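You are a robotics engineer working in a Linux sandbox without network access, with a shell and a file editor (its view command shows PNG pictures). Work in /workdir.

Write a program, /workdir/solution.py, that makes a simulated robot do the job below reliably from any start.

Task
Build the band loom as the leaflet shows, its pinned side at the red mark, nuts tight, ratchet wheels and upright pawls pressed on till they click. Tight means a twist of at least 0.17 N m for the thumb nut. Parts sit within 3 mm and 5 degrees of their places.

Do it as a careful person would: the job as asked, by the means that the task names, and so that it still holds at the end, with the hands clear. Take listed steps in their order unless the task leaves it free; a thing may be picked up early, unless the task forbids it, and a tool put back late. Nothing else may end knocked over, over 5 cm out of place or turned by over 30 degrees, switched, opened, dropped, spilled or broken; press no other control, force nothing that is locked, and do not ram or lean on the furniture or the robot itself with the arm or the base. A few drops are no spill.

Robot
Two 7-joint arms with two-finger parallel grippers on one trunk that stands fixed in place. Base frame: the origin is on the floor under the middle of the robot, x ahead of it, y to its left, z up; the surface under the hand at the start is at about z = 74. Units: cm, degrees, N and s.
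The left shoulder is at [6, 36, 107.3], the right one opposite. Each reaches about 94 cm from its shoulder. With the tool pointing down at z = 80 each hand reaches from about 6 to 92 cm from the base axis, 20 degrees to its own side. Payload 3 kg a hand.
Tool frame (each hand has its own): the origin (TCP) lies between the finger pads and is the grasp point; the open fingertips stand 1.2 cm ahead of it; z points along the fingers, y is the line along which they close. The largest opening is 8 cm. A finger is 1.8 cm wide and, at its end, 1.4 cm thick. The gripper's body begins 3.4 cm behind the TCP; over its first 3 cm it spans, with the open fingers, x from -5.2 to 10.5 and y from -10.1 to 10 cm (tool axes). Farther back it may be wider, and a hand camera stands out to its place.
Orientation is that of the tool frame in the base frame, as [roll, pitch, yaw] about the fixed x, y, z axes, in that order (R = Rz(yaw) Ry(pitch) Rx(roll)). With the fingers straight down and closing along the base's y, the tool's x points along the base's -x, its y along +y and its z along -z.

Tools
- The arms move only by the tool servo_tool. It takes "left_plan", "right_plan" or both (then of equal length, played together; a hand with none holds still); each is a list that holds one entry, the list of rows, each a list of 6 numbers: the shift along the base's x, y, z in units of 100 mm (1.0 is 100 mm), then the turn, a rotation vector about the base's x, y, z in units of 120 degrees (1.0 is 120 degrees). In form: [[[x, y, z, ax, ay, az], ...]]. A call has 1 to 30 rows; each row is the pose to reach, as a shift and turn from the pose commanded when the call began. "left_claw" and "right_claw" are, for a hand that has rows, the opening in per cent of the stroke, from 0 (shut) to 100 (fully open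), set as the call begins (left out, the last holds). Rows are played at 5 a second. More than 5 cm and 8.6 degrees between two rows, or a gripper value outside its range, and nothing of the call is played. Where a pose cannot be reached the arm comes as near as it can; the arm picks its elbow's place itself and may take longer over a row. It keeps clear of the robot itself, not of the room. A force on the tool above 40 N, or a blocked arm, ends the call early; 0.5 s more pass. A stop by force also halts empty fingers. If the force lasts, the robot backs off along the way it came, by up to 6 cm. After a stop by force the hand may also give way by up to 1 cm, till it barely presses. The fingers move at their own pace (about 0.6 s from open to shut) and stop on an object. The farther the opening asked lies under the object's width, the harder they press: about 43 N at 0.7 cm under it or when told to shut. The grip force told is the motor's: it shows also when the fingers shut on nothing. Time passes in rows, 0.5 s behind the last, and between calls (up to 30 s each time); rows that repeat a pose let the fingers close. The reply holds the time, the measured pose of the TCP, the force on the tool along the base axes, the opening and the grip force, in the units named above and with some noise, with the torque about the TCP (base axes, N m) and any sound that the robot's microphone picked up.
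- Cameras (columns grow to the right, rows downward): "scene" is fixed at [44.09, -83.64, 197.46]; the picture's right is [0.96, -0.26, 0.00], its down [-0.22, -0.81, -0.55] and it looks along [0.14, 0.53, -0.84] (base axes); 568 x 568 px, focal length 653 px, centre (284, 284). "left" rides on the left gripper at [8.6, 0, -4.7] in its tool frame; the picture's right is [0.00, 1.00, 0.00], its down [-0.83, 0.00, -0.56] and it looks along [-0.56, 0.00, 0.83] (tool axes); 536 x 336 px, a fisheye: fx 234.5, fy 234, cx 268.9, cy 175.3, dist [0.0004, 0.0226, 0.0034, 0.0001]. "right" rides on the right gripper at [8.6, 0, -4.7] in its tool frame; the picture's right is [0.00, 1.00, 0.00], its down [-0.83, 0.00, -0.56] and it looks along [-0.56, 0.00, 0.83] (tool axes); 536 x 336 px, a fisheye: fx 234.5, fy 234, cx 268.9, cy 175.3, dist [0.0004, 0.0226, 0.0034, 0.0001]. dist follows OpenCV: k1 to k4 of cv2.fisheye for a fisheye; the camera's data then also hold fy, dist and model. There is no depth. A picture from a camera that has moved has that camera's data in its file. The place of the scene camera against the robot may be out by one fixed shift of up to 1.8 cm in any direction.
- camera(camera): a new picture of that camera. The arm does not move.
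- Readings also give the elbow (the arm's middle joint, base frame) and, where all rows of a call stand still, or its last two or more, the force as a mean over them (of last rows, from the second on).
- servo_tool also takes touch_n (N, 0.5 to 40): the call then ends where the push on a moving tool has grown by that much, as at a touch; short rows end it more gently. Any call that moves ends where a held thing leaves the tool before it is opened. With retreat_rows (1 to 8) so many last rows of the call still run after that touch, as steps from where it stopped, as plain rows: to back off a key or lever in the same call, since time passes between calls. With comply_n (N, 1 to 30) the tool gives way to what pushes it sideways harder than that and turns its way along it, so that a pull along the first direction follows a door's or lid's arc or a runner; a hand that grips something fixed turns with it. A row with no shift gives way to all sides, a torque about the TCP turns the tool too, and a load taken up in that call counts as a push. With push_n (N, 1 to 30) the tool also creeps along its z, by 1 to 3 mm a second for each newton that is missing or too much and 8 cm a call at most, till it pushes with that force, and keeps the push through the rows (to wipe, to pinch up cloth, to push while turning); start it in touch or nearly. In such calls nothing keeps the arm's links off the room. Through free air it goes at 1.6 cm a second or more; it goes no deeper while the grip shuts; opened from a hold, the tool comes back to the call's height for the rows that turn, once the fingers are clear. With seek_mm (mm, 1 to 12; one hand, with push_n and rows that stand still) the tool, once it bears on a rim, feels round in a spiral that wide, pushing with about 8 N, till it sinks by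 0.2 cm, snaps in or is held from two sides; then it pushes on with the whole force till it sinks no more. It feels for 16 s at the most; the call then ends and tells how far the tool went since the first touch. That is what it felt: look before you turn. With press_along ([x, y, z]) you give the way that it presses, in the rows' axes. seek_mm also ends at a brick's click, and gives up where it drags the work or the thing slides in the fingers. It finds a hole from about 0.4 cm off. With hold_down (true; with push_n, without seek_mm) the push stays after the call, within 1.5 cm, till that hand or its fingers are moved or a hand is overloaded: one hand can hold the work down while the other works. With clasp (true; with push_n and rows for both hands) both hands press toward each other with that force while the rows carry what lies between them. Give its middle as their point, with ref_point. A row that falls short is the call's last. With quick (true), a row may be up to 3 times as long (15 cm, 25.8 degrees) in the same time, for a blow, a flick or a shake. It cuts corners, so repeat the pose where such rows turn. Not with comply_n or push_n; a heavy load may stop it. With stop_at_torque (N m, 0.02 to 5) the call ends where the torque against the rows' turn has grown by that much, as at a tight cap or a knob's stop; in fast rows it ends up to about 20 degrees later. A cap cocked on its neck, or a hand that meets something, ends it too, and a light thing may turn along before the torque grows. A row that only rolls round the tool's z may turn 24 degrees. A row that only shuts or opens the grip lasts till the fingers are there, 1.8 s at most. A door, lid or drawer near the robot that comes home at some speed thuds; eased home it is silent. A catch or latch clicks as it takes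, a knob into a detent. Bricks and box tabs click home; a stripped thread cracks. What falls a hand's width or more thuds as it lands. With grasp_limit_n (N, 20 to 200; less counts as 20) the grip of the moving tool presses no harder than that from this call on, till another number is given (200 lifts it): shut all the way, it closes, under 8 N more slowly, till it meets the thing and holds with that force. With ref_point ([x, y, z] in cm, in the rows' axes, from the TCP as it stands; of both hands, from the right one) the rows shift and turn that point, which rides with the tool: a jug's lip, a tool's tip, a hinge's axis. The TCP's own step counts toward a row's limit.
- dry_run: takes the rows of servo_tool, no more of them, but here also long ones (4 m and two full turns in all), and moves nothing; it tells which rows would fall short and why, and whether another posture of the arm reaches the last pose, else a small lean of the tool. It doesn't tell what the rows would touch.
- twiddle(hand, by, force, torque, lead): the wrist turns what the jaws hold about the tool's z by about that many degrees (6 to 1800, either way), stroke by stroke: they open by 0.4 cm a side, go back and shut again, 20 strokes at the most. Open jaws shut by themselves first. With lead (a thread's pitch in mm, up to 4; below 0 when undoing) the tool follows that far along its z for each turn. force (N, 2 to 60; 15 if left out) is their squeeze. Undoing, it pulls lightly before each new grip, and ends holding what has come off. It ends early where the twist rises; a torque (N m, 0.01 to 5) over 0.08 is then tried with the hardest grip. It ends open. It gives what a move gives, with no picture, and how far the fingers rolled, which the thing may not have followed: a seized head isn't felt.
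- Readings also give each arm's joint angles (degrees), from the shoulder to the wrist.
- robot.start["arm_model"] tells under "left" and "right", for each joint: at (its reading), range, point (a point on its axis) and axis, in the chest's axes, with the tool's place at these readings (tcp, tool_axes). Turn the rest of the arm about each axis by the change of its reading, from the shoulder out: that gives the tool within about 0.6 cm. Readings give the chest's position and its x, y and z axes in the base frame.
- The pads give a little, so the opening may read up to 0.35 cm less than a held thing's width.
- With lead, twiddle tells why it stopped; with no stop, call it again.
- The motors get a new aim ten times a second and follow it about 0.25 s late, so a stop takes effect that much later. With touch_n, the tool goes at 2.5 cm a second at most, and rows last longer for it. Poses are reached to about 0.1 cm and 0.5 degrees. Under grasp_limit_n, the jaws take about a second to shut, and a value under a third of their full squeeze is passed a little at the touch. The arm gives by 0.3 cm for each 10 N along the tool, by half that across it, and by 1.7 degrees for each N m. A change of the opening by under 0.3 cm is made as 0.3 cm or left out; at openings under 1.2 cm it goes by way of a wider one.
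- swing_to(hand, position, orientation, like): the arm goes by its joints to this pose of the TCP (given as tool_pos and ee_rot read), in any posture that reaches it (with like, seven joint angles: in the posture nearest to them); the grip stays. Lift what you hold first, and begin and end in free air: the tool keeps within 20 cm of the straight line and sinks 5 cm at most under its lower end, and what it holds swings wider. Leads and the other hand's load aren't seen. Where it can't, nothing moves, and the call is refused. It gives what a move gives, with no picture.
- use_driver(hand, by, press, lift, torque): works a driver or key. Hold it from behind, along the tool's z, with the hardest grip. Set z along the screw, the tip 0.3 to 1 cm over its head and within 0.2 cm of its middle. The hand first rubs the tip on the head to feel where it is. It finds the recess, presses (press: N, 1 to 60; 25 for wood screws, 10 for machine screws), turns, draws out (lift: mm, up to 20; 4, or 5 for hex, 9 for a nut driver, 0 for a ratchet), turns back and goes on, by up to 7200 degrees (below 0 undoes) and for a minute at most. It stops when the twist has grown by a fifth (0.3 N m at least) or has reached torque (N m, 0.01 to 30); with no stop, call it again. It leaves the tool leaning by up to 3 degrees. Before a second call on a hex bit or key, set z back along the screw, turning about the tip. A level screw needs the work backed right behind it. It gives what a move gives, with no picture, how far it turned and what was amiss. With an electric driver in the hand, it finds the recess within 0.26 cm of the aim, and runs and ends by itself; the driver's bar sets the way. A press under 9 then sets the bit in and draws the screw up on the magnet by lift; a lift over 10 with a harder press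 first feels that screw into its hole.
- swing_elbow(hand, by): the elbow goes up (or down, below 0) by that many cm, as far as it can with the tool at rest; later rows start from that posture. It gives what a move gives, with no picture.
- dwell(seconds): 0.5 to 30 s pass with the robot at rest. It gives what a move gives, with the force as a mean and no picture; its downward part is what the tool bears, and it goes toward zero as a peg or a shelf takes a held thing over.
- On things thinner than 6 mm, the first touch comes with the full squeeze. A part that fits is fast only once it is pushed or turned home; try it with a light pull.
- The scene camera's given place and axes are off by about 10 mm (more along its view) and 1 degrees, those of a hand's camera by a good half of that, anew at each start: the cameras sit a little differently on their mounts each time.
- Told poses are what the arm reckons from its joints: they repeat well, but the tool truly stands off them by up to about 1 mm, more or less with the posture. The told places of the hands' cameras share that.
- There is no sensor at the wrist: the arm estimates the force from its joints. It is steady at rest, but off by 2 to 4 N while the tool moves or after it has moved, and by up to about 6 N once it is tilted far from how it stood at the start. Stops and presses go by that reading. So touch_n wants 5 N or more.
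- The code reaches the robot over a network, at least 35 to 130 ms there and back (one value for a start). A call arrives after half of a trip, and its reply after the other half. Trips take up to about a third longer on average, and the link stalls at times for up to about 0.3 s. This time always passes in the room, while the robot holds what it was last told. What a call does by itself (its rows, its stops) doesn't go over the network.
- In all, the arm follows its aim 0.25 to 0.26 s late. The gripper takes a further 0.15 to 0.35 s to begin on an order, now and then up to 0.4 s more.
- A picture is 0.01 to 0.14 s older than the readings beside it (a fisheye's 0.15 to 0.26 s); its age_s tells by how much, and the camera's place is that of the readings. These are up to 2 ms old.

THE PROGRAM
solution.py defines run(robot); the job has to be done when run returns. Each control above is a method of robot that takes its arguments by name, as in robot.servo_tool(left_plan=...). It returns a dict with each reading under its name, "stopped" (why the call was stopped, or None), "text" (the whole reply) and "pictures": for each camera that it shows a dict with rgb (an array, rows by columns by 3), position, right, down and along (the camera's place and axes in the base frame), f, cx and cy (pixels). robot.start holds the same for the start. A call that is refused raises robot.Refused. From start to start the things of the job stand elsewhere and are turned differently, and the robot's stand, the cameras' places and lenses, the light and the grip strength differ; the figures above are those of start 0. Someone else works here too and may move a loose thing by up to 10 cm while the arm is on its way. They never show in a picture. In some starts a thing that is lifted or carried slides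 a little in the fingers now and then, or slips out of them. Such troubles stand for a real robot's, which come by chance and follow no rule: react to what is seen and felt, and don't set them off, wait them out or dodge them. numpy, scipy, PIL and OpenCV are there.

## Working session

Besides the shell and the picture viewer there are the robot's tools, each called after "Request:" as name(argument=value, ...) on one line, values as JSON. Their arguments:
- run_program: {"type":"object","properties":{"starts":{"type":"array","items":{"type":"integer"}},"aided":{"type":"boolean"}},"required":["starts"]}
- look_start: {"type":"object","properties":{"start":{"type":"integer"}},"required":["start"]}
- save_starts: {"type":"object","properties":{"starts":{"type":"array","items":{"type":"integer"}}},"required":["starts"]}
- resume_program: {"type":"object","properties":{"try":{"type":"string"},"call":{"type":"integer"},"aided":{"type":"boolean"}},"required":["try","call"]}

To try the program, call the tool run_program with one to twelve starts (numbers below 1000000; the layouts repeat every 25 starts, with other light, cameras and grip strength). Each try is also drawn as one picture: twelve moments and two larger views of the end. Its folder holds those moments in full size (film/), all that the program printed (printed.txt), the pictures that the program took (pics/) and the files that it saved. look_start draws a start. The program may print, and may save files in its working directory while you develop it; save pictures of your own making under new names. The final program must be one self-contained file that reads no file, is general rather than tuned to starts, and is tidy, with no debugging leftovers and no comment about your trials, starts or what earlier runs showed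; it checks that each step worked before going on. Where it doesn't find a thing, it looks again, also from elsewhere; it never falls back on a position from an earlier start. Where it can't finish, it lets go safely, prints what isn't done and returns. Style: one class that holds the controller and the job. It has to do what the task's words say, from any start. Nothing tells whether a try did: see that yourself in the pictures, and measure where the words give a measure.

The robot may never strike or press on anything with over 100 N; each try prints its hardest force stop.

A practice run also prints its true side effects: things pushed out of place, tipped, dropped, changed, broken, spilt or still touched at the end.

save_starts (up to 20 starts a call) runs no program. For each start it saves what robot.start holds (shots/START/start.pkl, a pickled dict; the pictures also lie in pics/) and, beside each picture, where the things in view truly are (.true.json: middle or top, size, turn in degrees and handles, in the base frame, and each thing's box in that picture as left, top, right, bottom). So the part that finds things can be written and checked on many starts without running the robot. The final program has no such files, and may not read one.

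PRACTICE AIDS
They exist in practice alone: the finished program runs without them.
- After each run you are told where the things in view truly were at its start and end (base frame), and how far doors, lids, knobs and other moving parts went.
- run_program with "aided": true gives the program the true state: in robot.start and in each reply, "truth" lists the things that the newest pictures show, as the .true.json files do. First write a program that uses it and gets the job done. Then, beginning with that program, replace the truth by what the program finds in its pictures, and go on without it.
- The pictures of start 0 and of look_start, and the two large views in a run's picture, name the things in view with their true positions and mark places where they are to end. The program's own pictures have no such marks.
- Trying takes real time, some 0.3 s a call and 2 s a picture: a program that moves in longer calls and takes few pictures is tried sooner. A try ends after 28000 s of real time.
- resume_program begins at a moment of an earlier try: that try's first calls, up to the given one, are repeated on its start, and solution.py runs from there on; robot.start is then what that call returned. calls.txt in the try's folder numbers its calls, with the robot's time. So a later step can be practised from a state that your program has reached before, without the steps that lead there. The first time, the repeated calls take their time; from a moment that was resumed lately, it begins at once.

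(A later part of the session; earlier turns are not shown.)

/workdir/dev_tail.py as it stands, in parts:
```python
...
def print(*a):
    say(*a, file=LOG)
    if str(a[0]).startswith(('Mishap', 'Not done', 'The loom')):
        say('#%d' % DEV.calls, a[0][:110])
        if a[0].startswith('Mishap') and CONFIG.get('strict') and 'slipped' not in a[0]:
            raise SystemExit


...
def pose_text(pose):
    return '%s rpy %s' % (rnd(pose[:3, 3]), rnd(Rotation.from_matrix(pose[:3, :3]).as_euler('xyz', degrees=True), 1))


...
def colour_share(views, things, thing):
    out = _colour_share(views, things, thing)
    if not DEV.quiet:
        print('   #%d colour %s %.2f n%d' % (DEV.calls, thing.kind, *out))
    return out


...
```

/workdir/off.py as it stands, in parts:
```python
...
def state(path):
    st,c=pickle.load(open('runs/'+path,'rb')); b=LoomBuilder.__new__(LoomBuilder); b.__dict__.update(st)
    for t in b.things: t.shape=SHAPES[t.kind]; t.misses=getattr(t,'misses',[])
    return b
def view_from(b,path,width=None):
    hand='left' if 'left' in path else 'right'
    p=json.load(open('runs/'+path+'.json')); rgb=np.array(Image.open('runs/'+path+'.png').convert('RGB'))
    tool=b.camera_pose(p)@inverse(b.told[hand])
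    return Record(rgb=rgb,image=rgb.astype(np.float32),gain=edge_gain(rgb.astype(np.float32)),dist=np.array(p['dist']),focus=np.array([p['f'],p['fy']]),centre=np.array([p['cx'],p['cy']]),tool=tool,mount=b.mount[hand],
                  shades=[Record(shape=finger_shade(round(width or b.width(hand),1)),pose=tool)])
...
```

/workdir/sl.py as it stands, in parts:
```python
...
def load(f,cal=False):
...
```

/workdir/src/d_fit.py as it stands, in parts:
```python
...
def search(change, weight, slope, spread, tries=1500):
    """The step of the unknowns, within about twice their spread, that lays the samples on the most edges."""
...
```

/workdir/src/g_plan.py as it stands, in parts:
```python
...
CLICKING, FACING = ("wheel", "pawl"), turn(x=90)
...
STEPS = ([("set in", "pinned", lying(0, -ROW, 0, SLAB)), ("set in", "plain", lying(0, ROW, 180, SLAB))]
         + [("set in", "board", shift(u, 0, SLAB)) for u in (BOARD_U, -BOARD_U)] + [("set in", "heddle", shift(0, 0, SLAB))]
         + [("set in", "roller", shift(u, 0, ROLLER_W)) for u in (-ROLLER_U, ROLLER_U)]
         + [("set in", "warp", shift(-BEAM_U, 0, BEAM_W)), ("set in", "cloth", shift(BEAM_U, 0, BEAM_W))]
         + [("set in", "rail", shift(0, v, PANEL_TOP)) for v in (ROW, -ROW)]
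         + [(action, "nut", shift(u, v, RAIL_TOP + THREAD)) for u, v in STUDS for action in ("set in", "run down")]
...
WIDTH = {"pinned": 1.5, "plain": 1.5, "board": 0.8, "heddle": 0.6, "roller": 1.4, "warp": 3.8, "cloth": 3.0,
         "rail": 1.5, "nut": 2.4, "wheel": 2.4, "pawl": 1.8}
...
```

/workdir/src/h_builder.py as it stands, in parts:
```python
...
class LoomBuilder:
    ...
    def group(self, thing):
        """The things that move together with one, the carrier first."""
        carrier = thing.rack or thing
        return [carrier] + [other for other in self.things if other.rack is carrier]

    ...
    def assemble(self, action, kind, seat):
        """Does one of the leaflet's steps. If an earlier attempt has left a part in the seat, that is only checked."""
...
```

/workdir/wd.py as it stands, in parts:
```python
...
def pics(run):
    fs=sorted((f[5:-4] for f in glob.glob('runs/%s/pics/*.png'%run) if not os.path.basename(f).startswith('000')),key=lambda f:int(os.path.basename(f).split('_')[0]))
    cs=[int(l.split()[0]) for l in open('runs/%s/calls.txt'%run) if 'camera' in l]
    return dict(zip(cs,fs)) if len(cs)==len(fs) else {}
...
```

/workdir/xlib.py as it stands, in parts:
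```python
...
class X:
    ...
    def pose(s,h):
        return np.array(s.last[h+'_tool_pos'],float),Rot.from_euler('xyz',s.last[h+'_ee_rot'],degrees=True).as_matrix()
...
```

View /workdir/v/t.png

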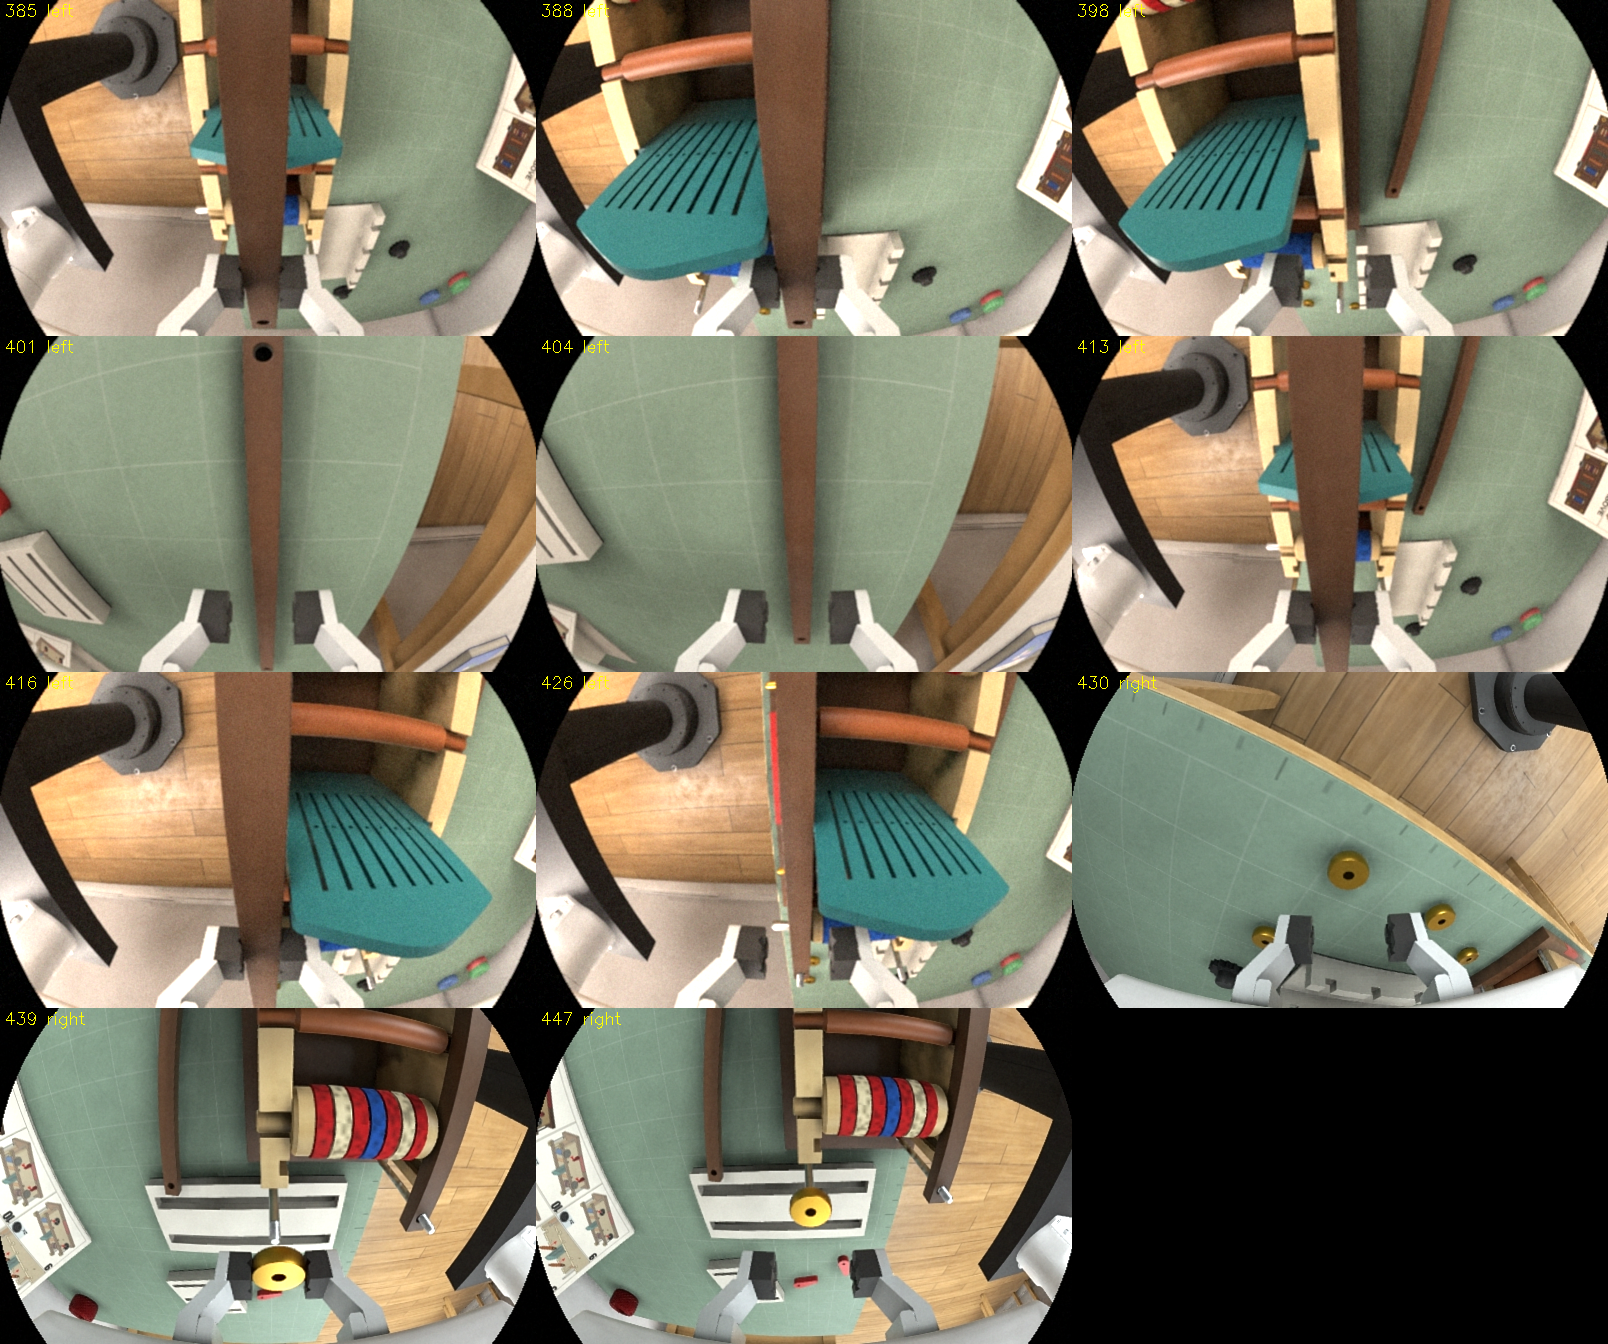

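```bash
cd /workdir && cat > st.py <<'E'
import re,glob,collections,numpy as np
D=collections.defaultdict(list)
for f in sorted(glob.glob('runs/0[34]*_start*/log.txt')):
    if int(f[5:8])<34: continue
    for l in open(f):
        m=re.match(r'\s+seated (\w+) off (\[.*\])',l)
        if m: D[m.group(1)].append((f[5:-8],eval(m.group(2))))
for k,v in D.items():
    a=np.array([x[1] for x in v])
    print(k,len(a),'p90',np.percentile(abs(a),90,axis=0).round(2),'max',abs(a).max(0).round(2),'z',a[:,2].min(),a[:,2].max())
for r,o in D['rail']:
    if abs(o[0])>.3 or abs(o[1])>.25 or abs(o[2])>.25 or abs(o[4])>1.2 or abs(o[5])>1: print(r,o)
E
python3 st.py; cat src/d_fit.py
```

```text
pawl 67 p90 [0.11 0.1  0.29 0.35 0.32 0.3 ] max [0.15 0.3  0.45 1.79 2.69 0.89] z -0.45 0.25
wheel 66 p90 [0.16 0.29 0.46 0.4  0.46 0.3 ] max [0.31 0.35 0.54 0.7  1.22 0.76] z -0.54 0.05
pinned 35 p90 [0.06 0.05 0.07 0.29 0.17 0.19] max [0.07 0.07 0.11 0.51 0.29 0.31] z -0.06 0.11
plain 35 p90 [0.07 0.07 0.06 0.2  0.21 0.22] max [0.08 0.09 0.09 0.51 0.31 0.35] z -0.09 0.07
board 69 p90 [0.07 0.06 0.12 0.28 0.26 0.27] max [0.11 0.1  0.18 0.45 0.46 0.45] z -0.16 0.18
heddle 34 p90 [0.07 0.08 0.24 0.16 0.32 0.28] max [0.08 0.1  0.5  0.29 0.33 0.38] z -0.16 0.5
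roller 68 p90 [0.04 0.05 0.09 0.24 0.27 0.23] max [0.23 0.52 0.28 2.   0.6  2.36] z -0.16 0.28
warp 34 p90 [0.04 0.06 0.09 0.28 0.3  0.3 ] max [0.08 0.11 0.14 0.4  0.34 0.4 ] z -0.11 0.14
cloth 34 p90 [0.06 0.07 0.12 0.34 0.26 0.23] max [0.07 0.25 0.18 2.15 0.41 0.71] z -0.17 0.18
rail 68 p90 [0.18 0.13 0.23 0.37 1.27 0.34] max [0.34 0.95 0.4  0.52 3.26 2.79] z -0.4 0.24
nut 136 p90 [0.34 0.14 0.25 0.28 0.23 0.27] max [0.41 0.28 0.34 0.74 0.45 0.51] z -0.34 -0.02
038_start103 [0.12, -0.0, -0.26, -0.08, 1.92, 0.31]
038_start105 [0.11, -0.95, -0.24, 0.44, -0.02, 1.42]
038_start107 [0.02, -0.07, -0.16, 0.01, -1.27, 0.14]
038_start116 [0.06, -0.12, -0.24, 0.07, -2.43, -0.44]
038_start121 [-0.14, -0.01, 0.01, -0.08, 1.43, 0.13]
040_start202 [0.34, 0.02, -0.15, -0.11, -0.94, 0.27]
040_start214 [0.05, 0.13, -0.37, -0.09, -3.26, 0.07]
040_start214 [-0.13, -0.01, -0.27, 0.18, -0.24, -1.23]
042_start303 [-0.08, -0.12, -0.19, 0.43, 1.4, 0.04]
042_start316 [-0.05, 0.44, -0.4, -0.04, -2.03, -2.79]
042_start320 [0.0, -0.11, -0.03, 0.05, 1.27, -0.21]

# ---------------------------------------------------------------- fitting shapes to pictures

REACH_PX, STEP_PX = 14.0, 0.5
# How far off a camera may sit once it sees the fingertips right: a shift and a turn about the TCP.
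MOUNT_SPREAD = (0.06, 0.06, 0.06, 0.5, 0.5, 0.5)
OFFSETS = np.arange(-REACH_PX, REACH_PX + STEP_PX / 2, STEP_PX)


def outline(shape, camera):
    """The edge samples of a shape that face a camera at this place in the shape's frame."""
    found = [shape.edges]
    for k in shape.round:
        along = np.eye(3)[shape.axis[k]]
        flat = (camera - shape.middle[k]) * (1 - along)
        radius, distance = shape.half[k] @ (1 - along) / 2, np.linalg.norm(flat)
        if distance > 1.2 * radius:
            for side in (-1, 1):
                out = flat * radius / distance ** 2 + side * np.cross(along, flat / distance) * np.sqrt(1 - (radius / distance) ** 2)
                middle, half = shape.middle[k] + radius * out, shape.half[k] * along
                edge = line(middle - half, middle + half, flat, -flat, shape.pitch)
                edge[:, 2:] += 1e-3 * out
                found.append(edge[depth_in(shape, edge[:, 0] + 0.004 * out).min(1) > 0])
    edges = np.concatenate(found)
    return edges[(((camera - edges[:, :1]) * edges[:, 2:]).sum(2) > 0).any(1)]


def hidden(points, camera, things, own=None, grow=0.12):
    """Which points the things hide from a camera. A thing has a shape and a pose."""
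    shut = np.zeros(len(points), bool)
    for thing in things:
        shape, back = thing.shape, inverse(thing.pose)
        start = carry(back, camera)
        way = carry(back, points) - start
        bounds = Record(middle=(shape.low + shape.high)[None] / 2, half=(shape.high - shape.low)[None] / 2, axis=np.array([-1]))
        near = np.flatnonzero(~shut & (ray_hits(bounds, start, way, grow)[:, 0] < 1))
        if len(near):
            hit = ray_hits(shape, start, way[near], -0.003 if thing is own else grow).min(1)
            shut[near] = (1 - hit) * np.linalg.norm(way[near], axis=1) > (0.05 if thing is own else 4 * grow)
    return shut


def trace(view, things, thing, frame):
    """The visible edge samples of a thing in a view, how sharply the picture changes across each, and how
    they move with a step of the frame or of the camera."""
    shape, pose = thing.shape, thing.pose
    camera = eye(view)
    edges = outline(shape, carry(inverse(pose), camera[:3, 3]))
    to_camera = inverse(camera) @ pose
    pixels = to_pixels(view, carry(to_camera, edges[:, 0]))
    keep = in_picture(view, pixels)
    keep[keep] = ~hidden(carry(pose, edges[keep, 0]), camera[:3, 3], view.shades + things, thing)
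    edges, pixels = edges[keep], pixels[keep]
    if len(edges) < 4:
        return None
    local = carry(to_camera, edges[:, 0])
    slopes = np.stack([to_pixels(view, local + 1e-3 * axis) - pixels for axis in np.eye(3)], 2) / 1e-3
    along = np.einsum("nij,nj->ni", slopes, edges[:, 1] @ to_camera[:3, :3].T)
    span = np.linalg.norm(along, axis=1) * shape.pitch
    along = unit(along)
    normal = along[:, ::-1] * (1, -1)
    outward = np.einsum("nij,nj->ni", slopes, edges[:, 2:].sum(1) @ to_camera[:3, :3].T)
    normal *= np.where((outward * normal).sum(1) < 0, -1, 1)[:, None]
    weight = np.clip(span / 3, 0.05, 1)
    first, second = cKDTree(pixels).query_pairs(5, output_type="ndarray").T
    apart = np.abs(((pixels[first] - pixels[second]) * normal[first]).sum(1))
    crowded = (apart > 0.5) & (apart < 2.6) & (np.abs((normal[first] * normal[second]).sum(1)) > 0.96)
    weight[np.concatenate([first[crowded], second[crowded]])] *= 0.15
    spots = pixels[:, None] + OFFSETS[:, None] * normal[:, None]
    colour = sum(sample(view.image, spots + side * along[:, None]) for side in (-1, 0, 1)) / 3
    change = np.zeros(colour.shape[:2])
    change[:, 1:-1] = view.gain * np.linalg.norm(colour[:, 2:] - colour[:, :-2], axis=2)
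    pull = np.einsum("ni,nij->nj", normal, slopes)

    def by_step(to_frame):
        own = pull @ to_frame[:3, :3].T
        return np.hstack([own, np.radians(np.cross(carry(to_frame, local), own))])

    return Record(pixels=pixels, weight=weight, change=change, view=view,
                  by_thing=by_step(inverse(frame) @ camera), by_camera=-by_step(view.mount.pose))


def nearest_edge(change, expected, window):
    """For each sample the offset of the best edge near the expected one, and how clear that edge is."""
    peak = np.zeros_like(change)
    peak[:, 1:-1] = change[:, 1:-1] * (change[:, 1:-1] >= change[:, :-2]) * (change[:, 1:-1] > change[:, 2:])
    merit = np.sqrt(peak) * np.maximum(0, 1 - ((OFFSETS - expected[:, None]) / window) ** 2)
    rows, best = np.arange(len(change)), np.clip(merit.argmax(1), 2, len(OFFSETS) - 3)
    before, top, after = (change[rows, best + k] for k in (-2, 0, 2))
    fine = np.clip((before - after) / np.minimum(before - 2 * top + after, -1e-6), -1, 1)
    return OFFSETS[best] + fine * STEP_PX, np.clip((top - 2.5) / 8, 0, 1) * (merit.max(1) > 0)


def search(change, weight, slope, spread, tries=1500):
    """The step of the unknowns, within about twice their spread, that lays the samples on the most edges."""
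    chosen = np.random.default_rng(0).choice(len(weight), min(len(weight), 300), replace=False, p=weight / weight.sum())
    change, slope = np.sqrt(change[chosen]).astype(np.float32), slope[chosen] * spread
    chance = np.random.default_rng(1)
    best, rows = np.zeros((1, len(spread))), np.arange(len(chosen))
    reach = np.sqrt((slope ** 2).sum(1).mean())
    for scale in (1.0, 0.4, 0.15):
        blur = np.clip(0.3 * reach * scale, 0.3, 2.0) / STEP_PX
        smooth = cv2.GaussianBlur(change, (2 * int(2 * blur) + 3, 1), blur)
        smooth -= smooth.mean(1, keepdims=True)
        smooth[:, [0, -1]] = 0
        pool = np.vstack([best, best[chance.integers(len(best), size=tries)] + scale * chance.normal(size=(tries, len(spread)))])
        index = np.clip(np.rint((pool @ slope.T + REACH_PX) / STEP_PX).astype(int), 0, len(OFFSETS) - 1)
        merit = smooth[rows, index].mean(1) - 0.004 * (pool ** 2).sum(1)
        best = pool[np.argsort(-merit)[:8]]
    return best[0] * spread


def settle(change, weight, slope, spread, offset, start, windows):
    """Robust least squares for a step of the unknowns. The prior lies at -offset with the given spread."""
    step = start
    for window in windows:
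        found, clear = nearest_edge(change, slope @ step, window)
        for _ in range(3):
            miss = found - slope @ step
            trust = weight * clear / (1 + (miss / (0.25 * window)) ** 2) ** 2 / 0.8 ** 2
            normal = slope.T @ (slope * trust[:, None]) + np.diag(spread ** -2.0)
            step = np.linalg.solve(normal, slope.T @ (trust * found) - offset / spread ** 2)
    return step, (np.abs(found - slope @ step) < 1.0) * clear, np.sqrt(np.diag(np.linalg.inv(normal)))


def fit(views, things, groups, spread, rough=None, mounts=()):
    """Moves each group of things, as one body, till its edges lie on those in the views. Spread tells how far
    off each group may be, rough how far to search for it first. Camera mounts that are given are corrected
    too, with the help of the fingertips in the pictures.
    Gives for each group the share of its edges that were found, their number and the doubt that is left."""
    spreads = np.concatenate([spread] * len(groups) + [MOUNT_SPREAD] * len(mounts))
    total = np.zeros(len(spreads))
    for stage, windows in enumerate([(6, 4), (4, 2.5), (2.5, 1.5)][0 if mounts or rough is not None else 1:]):
        traces = [(k, trace(view, things, thing, group[0].pose)) for k, group in enumerate(groups) for thing in group for view in views]
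        if mounts:
            traces += [(-1, trace(view, [], view.shades[0], view.tool)) for view in views]
        traces = [(k, t) for k, t in traces if t is not None]
        if not traces:
            return [Record(share=0.0, support=0.0, doubt=np.array(spread)) for _ in groups]
        change, weight = np.vstack([t.change for _, t in traces]), np.concatenate([t.weight for _, t in traces])
        owner = np.concatenate([np.full(len(t.weight), k) for k, t in traces])
        slope = np.vstack([np.hstack([t.by_thing * (j == k) for j in range(len(groups))]
                                     + [t.by_camera * (t.view.mount is mount) for mount in mounts]) for k, t in traces])
        start = np.zeros(len(spreads))
        if stage == 0 and rough is not None:
            start = search(change, weight, slope, np.concatenate([rough] * len(groups) + [MOUNT_SPREAD] * len(mounts)))
            total -= start
        step, met, doubt = settle(change, weight, slope, spreads, total, start, windows)
        total += step
        for group, own in zip(groups, step.reshape(-1, 6)):
            put_at(group, group[0].pose @ nudge(own))
        for mount, own in zip(mounts, step.reshape(-1, 6)[len(groups):]):
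            mount.pose = nudge(own) @ mount.pose
    return [Record(share=met @ (weight * (owner == k)) / max(weight @ (owner == k), 1e-6), support=met @ (weight * (owner == k)),
                   doubt=doubt[6 * k:6 * k + 6]) for k in range(len(groups))]


def seat_camera(views):
    """Shifts a hand's camera on its mount till the fingertips lie on the edges that all its views have in common."""
    view, steps = views[0], np.arange(-1.8, 1.8, 0.07)
    common = np.min([np.hypot(cv2.Sobel(v.image, -1, 1, 0), cv2.Sobel(v.image, -1, 0, 1)).sum(2) for v in views], axis=0)
    common, tips = cv2.GaussianBlur(np.sqrt(common), (0, 0), 1.2), carry(inverse(view.mount.pose), view.shades[0].shape.edges[:, 0])
    layers = np.array([list(product(steps, steps, [1.5 * depth])) for depth in steps])
    merit = np.array([np.sqrt(sample(common, to_pixels(view, tips - layer[:, None]))).mean(1) for layer in layers])
    view.mount.pose = view.mount.pose @ shift(*layers.reshape(-1, 3)[merit.argmax()])


def best_fit(views, things, group, starts, spread, rough):
    """Fits a group from each of some poses, and keeps the fit that finds the most edges."""
    tries = []
    for start in starts:
        put_at(group, start)
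        tries.append((fit(views, things, [group], spread, rough)[0], group[0].pose))
    found, pose = max(tries, key=lambda pair: pair[0].share)
    put_at(group, pose)
    return found
```

```bash
cd /workdir && cat src/e_find.py; cat off.py
```

```text
# ---------------------------------------------------------------- finding things by colour

# Means and spreads of log red/green, log blue/green and log brightness, all against the table's colour.
TINTS = {"table": ((0.0, 0.0, -0.1), (0.06, 0.06, 0.35)), "brown": ((0.41, -0.08, -0.15), (0.08, 0.07, 0.3)),
         "red": ((1.25, 0.1, 0.25), (0.3, 0.1, 0.35)), "orange": ((0.6, -0.24, 0.0), (0.09, 0.09, 0.35)),
         "blue": ((-0.45, 0.72, 0.05), (0.17, 0.17, 0.35)), "pale": ((0.29, -0.22, 0.3), (0.06, 0.08, 0.3)),
         "teal": ((-0.5, 0.12, -0.4), (0.2, 0.07, 0.35)), "black": ((0.12, 0.1, -1.1), (0.09, 0.09, 0.3)),
         "grey": ((0.13, 0.1, 0.2), (0.05, 0.05, 0.35)), "brass": ((0.34, -0.78, 0.25), (0.12, 0.18, 0.45))}
CELL = 0.3
# The heights in its own frame at which each kind is looked for, and its main colour.
LOOKS = {"base": ((1.9,), "brown"), "pinned": ((8.2, 4.0), "pale"), "plain": ((8.2, 4.0), "pale"),
         "heddle": ((13.0, 4.0), "teal"), "board": ((4.6, 2.8), "orange"), "warp": ((0.5,), "red"), "cloth": ((0.5,), "blue"),
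         "roller": ((0.2,), "orange"), "rail": ((1.0,), "brown"), "wheel": ((0.6,), "black"), "pawl": ((0.9,), "red"),
         "nut": ((0.9,), "brass"), "panel rack": ((), "grey"), "board rack": ((2.1,), "grey"), "cradle": ((3.2,), "grey")}
# The turn about the upright after which a kind looks the same again.
PERIOD = {"board": 180, "heddle": 180, "roller": 180, "rail": 180, "wheel": 22.5, "nut": 15}
ROLLING = ("roller", "warp", "cloth")
# How far off a thing that stands on the table may be, and how far to search for it; the same for one that lies anyhow.
FLAT, ROUGH = (1, 1, 0.05, 0.1, 0.1, 3), (0.4, 0.4, 0.01, 0.01, 0.01, 2)
ADRIFT, ADRIFT_ROUGH = (0.4, 0.4, 0.4, 8, 8, 8), (0.25, 0.25, 0.25, 3, 3, 3)
# The same for a thin part that leans in the slot of its rack.
LEANING, LEANING_ROUGH = (0.3, 0.02, 0.02, 0.05, 2, 0.5), (0.2, 0.01, 0.01, 0.01, 1.2, 0.3)
# What stands in each rack, and where.
RACKED = {"panel rack": [("pinned", lying(0, -3, 0, 1.8)), ("plain", lying(0, 3, 180, 1.8))],
          "board rack": [("heddle", lying(4.9, 0, 0, 0.4)), ("board", lying(-0.05, 0, 0, 0.4)), ("board", lying(-4.7, 0, 0, 0.4))],
          "cradle": [("warp", lying(-8.3, 0, 0, 2.95)), ("cloth", lying(-2.3, 0, 0, 2.95)),
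                     ("roller", lying(3.7, 0, 0, 2.95)), ("roller", lying(8.7, 0, 0, 2.95))]}


def level_grid(box, height, cell=CELL):
    x, y = np.meshgrid(np.arange(box[0], box[1], cell), np.arange(box[2], box[3], cell))
    return np.stack([x, y, np.full_like(x, height)], -1)


def table_colour(views):
    colours = []
    for view in views:
        pixels = project(view, level_grid((58, 95, -65, 65), TABLE, 1.0))
        colours.append(sample(view.image, pixels)[in_picture(view, pixels)] + 1)
    colours = np.concatenate(colours)
    green = colours[:, 1] / colours[:, 0]
    return np.median(colours[(green > np.percentile(green, 50)) & (green < np.percentile(green, 90))], axis=0)


def tints(view):
    """For each named colour, how likely each pixel is to show it."""
    if not hasattr(view, "tints"):
        log = np.log((cv2.GaussianBlur(view.image, (3, 3), 0.7) + 1) / view.mount.table)
        traits = np.stack([log[..., 0] - log[..., 1], log[..., 2] - log[..., 1], log.max(2)], -1)
        odds = {name: (1 + (((traits - mean) / spread) ** 2).sum(2) / 6) ** -4 for name, (mean, spread) in TINTS.items()}
        total = sum(odds.values()) + 0.003
        view.tints = {name: (value / total).astype(np.float32) for name, value in odds.items()}
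    return view.tints


def unexplained(view, things):
    """A mask of the pixels that show none of the things."""
    rows, columns = view.rgb.shape[:2]
    pixels = np.stack(np.meshgrid(np.arange(1, columns, 3), np.arange(1, rows, 3)), -1)
    camera = eye(view)
    far = carry(camera, 150 * to_rays(view, pixels.reshape(-1, 2)))
    free = in_picture(view, pixels) & ~hidden(far, camera[:3, 3], view.shades + things).reshape(pixels.shape[:2])
    return cv2.resize(free.astype(np.float32), (columns, rows))


def plan_of(views, masks, grid, stuffs):
    """For each colour, how well the views agree that it is found at the points of a grid."""
    sums, total = dict.fromkeys(stuffs, 0.0), 0.1
    for view, mask in zip(views, masks):
        pixels = project(view, grid)
        weight = sample(mask, pixels, cv2.BORDER_CONSTANT) * np.minimum(1, 35 / np.linalg.norm(grid - eye(view)[:3, 3], axis=2)) ** 3
        total = total + weight
        for stuff in stuffs:
            sums[stuff] = sums[stuff] + weight * sample(tints(view)[stuff], pixels)
    return {stuff: (value / total).astype(np.float32) for stuff, value in sums.items()}


def stencil(thing, offset, height, patch):
    """For each colour, the weights that a level cut through a thing gives to a patch of the plan."""
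    depth = depth_in(thing.shape, carry(inverse(offset), patch.reshape(-1, 3)) * (1, 1, 0) + (0, 0, height))
    inside, stuff = depth.min(1).reshape(patch.shape[:2]) < 0.02, thing.shape.stuff[depth.argmin(1)].reshape(patch.shape[:2])
    away = cv2.distanceTransform((~inside).astype(np.uint8), cv2.DIST_L2, 3) * CELL
    cuts = {s: inside & (stuff == s) for s in TINTS if (inside & (stuff == s)).sum() > 8}
    weights = {s: cut / cut.sum() / len(cuts) for s, cut in cuts.items()}
    ring = (away > 0.4) & (away < 1.3)
    weights[LOOKS[thing.kind][1]] -= 0.6 * ring / ring.sum()
    return weights


def likeliest(views, others, group, box):
    """The merit and the pose of the place in a box where the colours of a group show best, its first thing
    standing upright at the height it has now. What the other things explain is left out."""
    level = group[0].pose[2, 3]
    offsets = [inverse(group[0].pose) @ thing.pose for thing in group]
    size = max(np.hypot(*carry(offset, thing.shape.skin)[:, :2].T).max() for thing, offset in zip(group, offsets))
    size = np.ceil((size + 1.3) / CELL) * CELL
    patch = level_grid((-size, size + CELL / 2, -size, size + CELL / 2), 0.0)
    masks = [unexplained(view, others) for view in views]
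    layers = []
    for thing, offset in zip(group, offsets):
        for height in LOOKS[thing.kind][0]:
            weights = stencil(thing, offset, height, patch)
            grid = level_grid(box, level + offset[2, 3] + height)
            layers.append([(plan, weights[stuff]) for stuff, plan in plan_of(views, masks, grid, weights).items()])
    best = (-1.0, group[0].pose)
    for yaw in np.arange(0, PERIOD.get(group[0].kind, 360), np.clip(45 / size, 2.5, 10)):
        twist = cv2.getRotationMatrix2D((len(patch) // 2,) * 2, -float(yaw), 1)
        merit = sum(cv2.filter2D(plan, -1, cv2.warpAffine(weights, twist, patch.shape[:2]), borderType=cv2.BORDER_CONSTANT)
                    for layer in layers for plan, weights in layer) / len(layers)
        if merit.max() > best[0]:
            best = (float(merit.max()), lying(*grid.reshape(-1, 3)[merit.argmax(), :2], yaw, level))
    return best


def inner_points(shape):
    """Points just under a shape's skin, and the colour of each."""
    owner = depth_in(shape, shape.skin).argmin(1)
    return shape.skin + np.clip(shape.middle[owner] - shape.skin, -0.2, 0.2), shape.stuff[owner]


def solids_of(thing, stuff):
    """The thing without its solids of other colours."""
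    shape, keep = thing.shape, thing.shape.stuff == stuff
    return Record(pose=thing.pose, shape=Record(middle=shape.middle[keep], half=shape.half[keep], axis=shape.axis[keep],
                                                low=shape.low, high=shape.high))


def evidence(views, others, stuff, box, cell):
    """How strongly the views speak for something new of one colour at each point of a grid over the table."""
    grid = np.stack([level_grid(box, height, cell) for height in TABLE + np.arange(cell / 2, 18, cell)])
    total = 0.0
    for view in views:
        new = cv2.erode(unexplained(view, [solids_of(thing, stuff) for thing in others if stuff in thing.shape.stuff]), np.ones((3, 3)))
        support = tints(view)[stuff] - 0.35
        image = np.maximum(support, 0) * new + 1.5 * np.minimum(support, 0) * unexplained(view, others)
        total = total + np.stack([sample(image, project(view, layer), cv2.BORDER_CONSTANT) for layer in grid])
    return total / len(views), grid


def likeliest_pose(views, others, part, box, table):
    """The pose, in any attitude, in which a part's main colour shows best within a box and over the table."""
    chance, stuff, cell = np.random.default_rng(len(views)), LOOKS[part.kind][1], 0.3 if box[3] - box[2] < 70 else 0.45
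    merit, grid = evidence(views, others, stuff, box, cell)
    over_table = cv2.fillConvexPoly(np.zeros(merit.shape[1:], np.uint8), np.int32((table.outline - grid[0, 0, 0, :2]) / cell), 1)
    merit = np.where(cv2.dilate(over_table, np.ones((15, 15))), merit, np.minimum(merit, 0))
    odds = np.maximum(merit - 0.3 * merit.max(), 0).ravel().astype(float) ** 2 + 1e-12
    spots = grid.reshape(-1, 3)[chance.choice(len(odds), 12000, p=odds / odds.sum())]
    merit = np.pad(merit, 1, constant_values=-0.5)
    points, stuffs = inner_points(part.shape)
    points = chance.permutation(points[stuffs == stuff])[:120] - part.shape.centre
    levers = np.sqrt((points ** 2).sum(1).mean() - (points ** 2).mean(0))
    level = Rotation.from_euler("z", chance.uniform(0, 7, (len(spots), 1))) * Rotation.create_group("O")[chance.integers(24, size=len(spots))]
    turns = Rotation.concatenate([level[::2], Rotation.random(len(spots) // 2, 0)])
    places = spots - turns.apply(points[chance.integers(len(points), size=len(spots))])
    for scale in np.geomspace(0.15 * levers.max() + 0.5, 0.06, 16):
        cells = np.rint((points @ turns.inv().as_matrix() + places[:, None] - grid[0, 0, 0]) / cell + 1).astype(int)
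        x, y, z = np.clip(cells, 0, np.array(merit.shape[::-1]) - 1).T
        best = np.argsort(-merit[z, y, x].mean(0))[:int(8 + 80 * scale)]
        parents = np.concatenate([best, chance.choice(best, 3000)])
        noise = scale * chance.normal(size=(len(parents), 6)) * chance.random((len(parents), 1))
        noise[:len(best)] = 0
        turns, places = turns[parents] * Rotation.from_rotvec(noise[:, 3:] / levers), places[parents] + noise[:, :3]
    return shift(*places[0]) @ turn(*turns[0].as_rotvec(degrees=True)) @ shift(*-part.shape.centre)


def attitudes(part):
    """Poses in which a part fills about the space that it fills now, each with whether it lies flat on the table."""
    shape, found = part.shape, []
    space = cKDTree(carry(part.pose, shape.skin))
    for quarter, flat in product(Rotation.create_group("O").as_rotvec(degrees=True), (True, False)):
        pose = part.pose @ shift(*shape.centre) @ turn(*quarter)
        if flat:
            axis = np.abs(pose[2, :3]).argmax()
            tilt = Rotation.align_vectors([UP], [pose[:3, axis] * np.sign(pose[2, axis])])[0]
            pose = moved(pose, np.append(np.zeros(3), tilt.as_rotvec(degrees=True)))
        pose = pose @ shift(*-shape.centre)
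        pose = moved(pose, UP * flat * (TABLE - carry(pose, shape.skin)[:, 2].min()))
        if space.query(carry(pose, shape.skin))[0].mean() < 0.75:
            found.append((pose, flat))
    return found


def fit_fallen(views, things, part):
    """Fits a part that may lie in any attitude near its pose. Where in doubt, it lies flat and upright.
    Gives the share of its edges that were found."""
    tries = []
    for part.pose, flat in attitudes(part):
        group = [Record(shape=NO_SHAPE, pose=shift(*carry(part.pose, part.shape.centre))), part]
        found = fit(views, things, [group], *((FLAT, ROUGH) if flat else (ADRIFT, ADRIFT_ROUGH)))[0]
        merit = found.share + 0.5 * colour_share(views, things, part)[0] + 0.08 * flat + 0.05 * part.pose[2, 2]
        tries.append((merit, found.share, part.pose))
    _, share, part.pose = max(tries, key=lambda entry: entry[0])
    if part.kind in ROLLING:
        part.pose = part.pose @ turn(y=np.degrees(np.arctan2(part.pose[2, 0], part.pose[2, 2])))
    return share


def colour_share(views, things, thing):
    """How much of what the views should show of a thing has the thing's colours, and how many samples tell."""
    shape, inner, found = thing.shape, inner_points(thing.shape)[0], []
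    for view in views:
        camera, points = eye(view)[:3, 3], carry(thing.pose, inner)
        pixels = project(view, points)
        keep = in_picture(view, pixels) & ~hidden(points, camera, view.shades + [t for t in things if t is not thing])
        start = carry(inverse(thing.pose), camera)
        stuffs = shape.stuff[ray_hits(shape, start, inner - start).argmin(1)]
        for stuff in set(stuffs[keep]) & set(TINTS):
            found += list(sample(tints(view)[stuff], pixels[None, keep & (stuffs == stuff)])[0])
    return float(np.sum(found) / max(len(found), 1)), len(found)


def pins_seen(views, things, panel):
    """How much brass shows where a panel would have its pins."""
    points = carry(panel.pose, [(u, v, PIN_W - SLAB) for u in (-PIN_U, PIN_U) for v in (-1.2, -1.45, -1.7)])
    others = [thing for thing in things if thing is not panel] + [Record(shape=SHAPES["plain"], pose=panel.pose)]
    found = []
    for view in views:
        pixels = project(view, points)
        keep = in_picture(view, pixels) & ~hidden(points, eye(view)[:3, 3], others + view.shades, grow=0.05)
        found += list(sample(tints(view)["brass"], pixels[None])[0][keep])
    return np.sum(found) / max(len(found), 1)


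def table_plan(views, things):
    """The polygon round the table top, and the points in it where something stands that is no part of the job."""
    grid = level_grid((40, 100, -95, 95), TABLE, 0.5)
    agreed = plan_of(views, [unexplained(view, things) for view in views], grid, ["table"])["table"]
    bare, covered = (cv2.morphologyEx(mask.astype(np.uint8), cv2.MORPH_OPEN, np.ones((5, 5), np.uint8)) for mask in (agreed > 0.5, agreed < 0.2))
    _, labels, sizes, _ = cv2.connectedComponentsWithStats(bare)
    border = cv2.convexHull(grid[labels == 1 + sizes[1:, cv2.CC_STAT_AREA].argmax()][:, :2].astype(np.float32))
    points = grid[covered > 0][:, :2]
    strange = cKDTree(cloud(things)[:, :2]).query(points)[0] > 5
    return Record(outline=border, clutter=points[strange & [cv2.pointPolygonTest(border, tuple(point), True) > 1.5 for point in points]])


def new_thing(kind, pose, rack=None):
    """A thing of the job. Its rack is what it stands in and moves with; the base is the rack of seated parts.
    It is lost from a fall till it is found, and astray till it is taken up again. Its misses are the failed tries to take it."""
    return Record(kind=kind, shape=SHAPES[kind], pose=pose, rack=rack, lost=False, astray=False, misses=[])


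def put_at(group, pose):
    """Moves a group of things as one body, so that the first has this pose."""
    change = pose @ np.linalg.inv(group[0].pose)
    for thing in group:
        thing.pose = change @ thing.pose
"""Offline: a view from a saved picture, with the state of a checkpoint."""
import dev,pickle,json,sys
G=dev.lib('abcdefgh'); globals().update(G)
from PIL import Image
def state(path):
    st,c=pickle.load(open('runs/'+path,'rb')); b=LoomBuilder.__new__(LoomBuilder); b.__dict__.update(st)
    for t in b.things: t.shape=SHAPES[t.kind]; t.misses=getattr(t,'misses',[])
    return b
def view_from(b,path,width=None):
    hand='left' if 'left' in path else 'right'
    p=json.load(open('runs/'+path+'.json')); rgb=np.array(Image.open('runs/'+path+'.png').convert('RGB'))
    tool=b.camera_pose(p)@inverse(b.told[hand])
    return Record(rgb=rgb,image=rgb.astype(np.float32),gain=edge_gain(rgb.astype(np.float32)),dist=np.array(p['dist']),focus=np.array([p['f'],p['fy']]),centre=np.array([p['cx'],p['cy']]),tool=tool,mount=b.mount[hand],
                  shades=[Record(shape=finger_shade(round(width or b.width(hand),1)),pose=tool)])
def draw(view,things,which,name=None,box=None,k=4):
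    im=cv2.resize(np.ascontiguousarray(view.rgb[:,:,::-1]),None,fx=k,fy=k,interpolation=cv2.INTER_CUBIC)
    for w in which:
        t=trace(view,things,w,w.pose)
        if t is not None:
            f,c=nearest_edge(t.change,np.zeros(len(t.weight)),2.0)
            for p,ff,cc in zip(t.pixels,f,c):
                cv2.circle(im,tuple(np.rint(((p+.5)*k-.5)*16).astype(int)),16,(0,255,0) if abs(ff)<.8 and cc>.3 else (255,0,255),-1,cv2.LINE_AA,4)
    if box: im=im[box[1]*k:box[3]*k,box[0]*k:box[2]*k]
    if name: cv2.imwrite(name,im)
    return im
def rnd(a,n=2): return np.round(np.asarray(a,float),n).tolist()
```

```bash
cd /workdir && cat > cs.py <<'E'
from wd import *
import collections
R=collections.defaultdict(list); A=collections.defaultdict(list)
for s in (300,301,303,305,307,309,311,314,316,318,320,322):
    run='042_start%d'%s; m=pics(run)
    if not m: print('nopics',s); continue
    L=open('runs/%s/log.txt'%run).read().split('\n'); k=None; prev=None
    end=state(run+'/ck_end.pkl')
    for i,l in enumerate(L):
        q=re.match(r'== (\d\d):',l)
        if q: k=int(q.group(1))
        q=re.match(r'\s+#(\d+) sits (\w+) (\w+)',l)
        if q:
            c=int(q.group(1)); kind=q.group(2)
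            f=run+'/ck_%02d.pkl'%(k+1)
            b=state(f) if os.path.exists('runs/'+f) else end
            seat=STEPS[k][2]
            cand=[t for t in b.group(b.base) if t.kind==kind and np.allclose(t.pose,b.base.pose@seat,atol=0.02)]
            if not cand: continue
            part=cand[0]
            cs=[x for x in m if x<=c][-(2 if kind in CLICKING else 1):]
            vs=[view_from(b,m[x],WIDTH[kind]+1.2) for x in cs]
            sh=float(re.search(r'share ([\d.]+)',L[i-1]).group(1))
            col=colour_share(vs,b.things,part)
            R[kind].append((s,sh,round(col[0],2),col[1]))
for k,v in R.items():
    a=np.array(v); print(k,len(a),'edge',np.sort(a[:,1])[:4],'colour',np.sort(a[:,2])[:6],np.median(a[:,2]),'n',a[:,3].min(), 'worst',[int(x) for x in a[np.argsort(a[:,2])[:3],0]])
E
python3 cs.py; grep -n -B8 -A6 "seated rail off \[0.11, -0.95" runs/038_start105/log.txt | cut -c1-200
```

```text
pinned 12 edge [0.96 0.96 0.97 0.97] colour [0.85 0.86 0.86 0.86 0.86 0.87] 0.875 n 1361.0 worst [303, 300, 314]
plain 12 edge [0.96 0.98 0.98 0.99] colour [0.83 0.83 0.85 0.85 0.86 0.86] 0.87 n 1122.0 worst [307, 320, 301]
board 23 edge [0.7  0.72 0.73 0.77] colour [0.45 0.6  0.63 0.63 0.64 0.64] 0.8 n 48.0 worst [303, 320, 309]
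heddle 11 edge [0.87 0.93 0.96 0.96] colour [0.89 0.9  0.92 0.92 0.94 0.94] 0.94 n 381.0 worst [300, 320, 318]
roller 22 edge [0.78 0.81 0.81 0.83] colour [0.54 0.63 0.73 0.74 0.75 0.76] 0.855 n 649.0 worst [314, 322, 303]
warp 11 edge [0.67 0.71 0.75 0.75] colour [0.66 0.66 0.69 0.7  0.71 0.71] 0.71 n 1891.0 worst [300, 309, 311]
cloth 11 edge [0.68 0.68 0.7  0.7 ] colour [0.9  0.91 0.91 0.91 0.91 0.92] 0.92 n 1201.0 worst [320, 300, 311]
rail 22 edge [0.79 0.8  0.82 0.82] colour [0.08 0.36 0.71 0.74 0.75 0.79] 0.825 n 204.0 worst [316, 309, 309]
nut 44 edge [0.64 0.79 0.82 0.82] colour [0.79 0.83 0.84 0.84 0.85 0.86] 0.91 n 94.0 worst [309, 309, 303]
wheel 19 edge [0.52 0.52 0.57 0.57] colour [0.64 0.77 0.77 0.77 0.78 0.79] 0.83 n 208.0 worst [309, 320, 318]
pawl 17 edge [0.5  0.89 0.91 0.92] colour [0.36 0.93 0.96 0.96 0.96 0.96] 0.96 n 528.0 worst [300, 311, 303]
218-   #334 held rail [0.03, -0.03, 0.02, 0.0, -0.18, -0.23]
219-   #334 fit87 base share 0.98 n294 step [-0.01, 0.0, -0.01, -0.01, 0.0, -0.05]
220-   #337 fit88 (rail) share 0.88 n87 step [-0.03, 0.0, -0.03, -0.01, 0.08, 0.1]
221-   #337 best89 of 1 (rail) share 0.88 n87 step [-0.06, 0.0, -0.01, -0.0, -0.04, -0.0]
222-   #337 held rail [-0.03, 0.0, -0.03, -0.01, 0.08, 0.1]
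223-   #339 lined up in 2: miss [0.032, 0.021, 0.011, 0.133, -0.061, -0.018]
224-   #340 servo_tool {'touch_n': 7} stop=stopped in row 11 (left hand): the force on the tool changed by as muc l p[64.59, -10.52, 87.11] F[0.5, -0.6, -1.3] w1.43
225-   #341 TEXT the left tool went since the first touch: [-0.88, -0.11, -0.16]
226:   seated rail off [0.11, -0.95, -0.24, 0.44, -0.02, 1.42]
227-   #345 fit90 base share 0.76 n140 step [0.22, -0.91, -0.09, -0.01, 0.0, 0.04]
228-   #345 fit91 rail share 0.84 n144 step [0.08, 0.07, -0.07, 0.59, -0.8, 0.14]
229-   #345 sits rail True
230-== 10: call 345 t=690 cpu=94
231-   step set in rail
232-   pick rail left at [78.0, 60.0, 75.5] z[0.0, 0.0, -1.0] w1.5 cost 1.0 -> [54.2, -7.7, 84.4]
```

```bash
cd /workdir && cat mk.py s6.py; sed -n 392,395p runs/042_start316/calls.txt | cut -c1-300; grep -n "truth" s*.py | head
```

```text
import glob,sys
src=''.join(open(f).read() for f in sorted(glob.glob('/workdir/src/*.py')))
if len(sys.argv)>1 and sys.argv[1]=='final': pass
else:
    cfg=dict(a.split('=') if '=' in a else (a,1) for a in sys.argv[1:])
    src+=open('/workdir/dev_tail.py').read().replace('__CONFIG__',repr(cfg))
compile(src,'solution.py','exec')
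open('/workdir/solution.py','w').write(src)
b.readings=b.robot.dwell(seconds=.5); b.aim={h:b.tool(h) for h in HANDS}
b.recover(); b.build()
392 753.3 s servo_tool
393 756.6 s servo_tool
394 773.0 s servo_tool
395 773.9 s servo_tool
```

```bash
cd /workdir && cat > s7.py <<'E'
def tr(tag):
    r=b.robot._r.dwell(seconds=0.5) if False else b.readings
    T=r.get('truth')
    if isinstance(T,dict): T=T.get('things',T)
    print(tag,[t for t in (T if isinstance(T,list) else T.items()) if 'rail' in str(t)[:60] or 'base' in str(t)[:40]], b.readings['left_tool_pos'], b.readings['left_ee_rot'], b.readings['left_wrist_torque'])
_play=b.play
def play(paths,rest=0,**o):
    if 'touch_n' in o: tr('before')
    r=_play(paths,rest,**o)
    if 'touch_n' in o or 'seek_mm' in o:
        tr('after')
        if b.load['left']:
            print('model rail',pose_text(b.load['left'].part.pose),'base',pose_text(b.base.pose))
            b.robot.camera(camera='left'); b.robot.camera(camera='scene')
    return r
b.__class__.play_orig=b.__class__.play
b.__class__.play=lambda self,*a,**k: play(*a,**k)
b.assemble(*STEPS[9])
raise SystemExit
E
python3 mk.py from=042_start316/ck_09.pkl script=s7.py
```

```text
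(no output)
```

Request:
resume_program(try="042_start316", call=369, aided=true)

```text
start 316: the program ran to its end; ended at 784 s after 35 calls; force stops 0; side effects: wr loom rail1 is still touched; picture: runs/043_start316/film.png
truly, at the start (base frame, cm): loom base middle [83.4, -4.9, 80.5], turned -91.0 degrees; pinned side panel middle [67.8, 15.2, 79.3], turned 0.0 degrees; plain side panel middle [67.8, 21.8, 79.3], turned -180.0 degrees; end board middle [74.8, 41.6, 76.9], turned -79.0 degrees; end board middle [75.7, 37.0, 76.9], turned -79.0 degrees; rigid heddle middle [76.7, 32.1, 82.2], turned -79.0 degrees; warp beam middle [71.4, -26.3, 76.9], turned -88.0 degrees; guide roller middle [72.4, -38.3, 76.9], turned -88.0 degrees; top rail middle [55.5, -7.3, 74.6], turned -94.0 degrees; cloth beam middle [71.6, -32.3, 76.9], turned -88.0 degrees; guide roller middle [72.5, -43.3, 76.9], turned -88.0 degrees; top rail middle [62.1, -5.0, 74.6], turned -85.0 degrees; ratchet wheel middle [86.4, -36.3, 75.1], turned -13.0 degrees; pawl middle [58.7, 32.5, 74.6], turned 14.0 degrees; ratchet wheel middle [77.6, -51.8, 75.1], turned -150.0 degrees; pawl middle [65.2, 37.0, 74.6], turned 110.0 degrees
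truly, at the end (base frame, cm): loom base middle [60.0, -6.0, 80.5], turned -90.0 degrees; pinned side panel middle [54.7, -6.0, 79.5], turned -90.0 degrees; plain side panel middle [64.8, -6.1, 79.5], turned 90.0 degrees; end board middle [60.0, 6.2, 78.5], turned 90.0 degrees; end board middle [59.9, -18.2, 78.5], turned -90.0 degrees; rigid heddle middle [59.9, -6.0, 83.8], turned -90.0 degrees; warp beam middle [59.5, 3.8, 83.7], turned -90.0 degrees; guide roller middle [60.1, -10.8, 83.9], turned -90.0 degrees; top rail middle [74.9, 60.0, 74.6], turned 0.0 degrees; cloth beam middle [59.2, -15.8, 83.7], turned -90.0 degrees; guide roller middle [60.1, -1.3, 83.9], turned 90.0 degrees; top rail middle [64.6, 0.1, 88.8], turned -90.0 degrees; ratchet wheel middle [86.4, -36.3, 75.1], turned -13.0 degrees; pawl middle [58.7, 32.5, 74.6], turned 14.0 degrees; ratchet wheel middle [77.6, -51.8, 75.1], turned -150.0 degrees; pawl middle [65.2, 37.0, 74.6], turned 110.0 degrees
FAILED 9 RuntimeError: the rail has slid in the fingers
```

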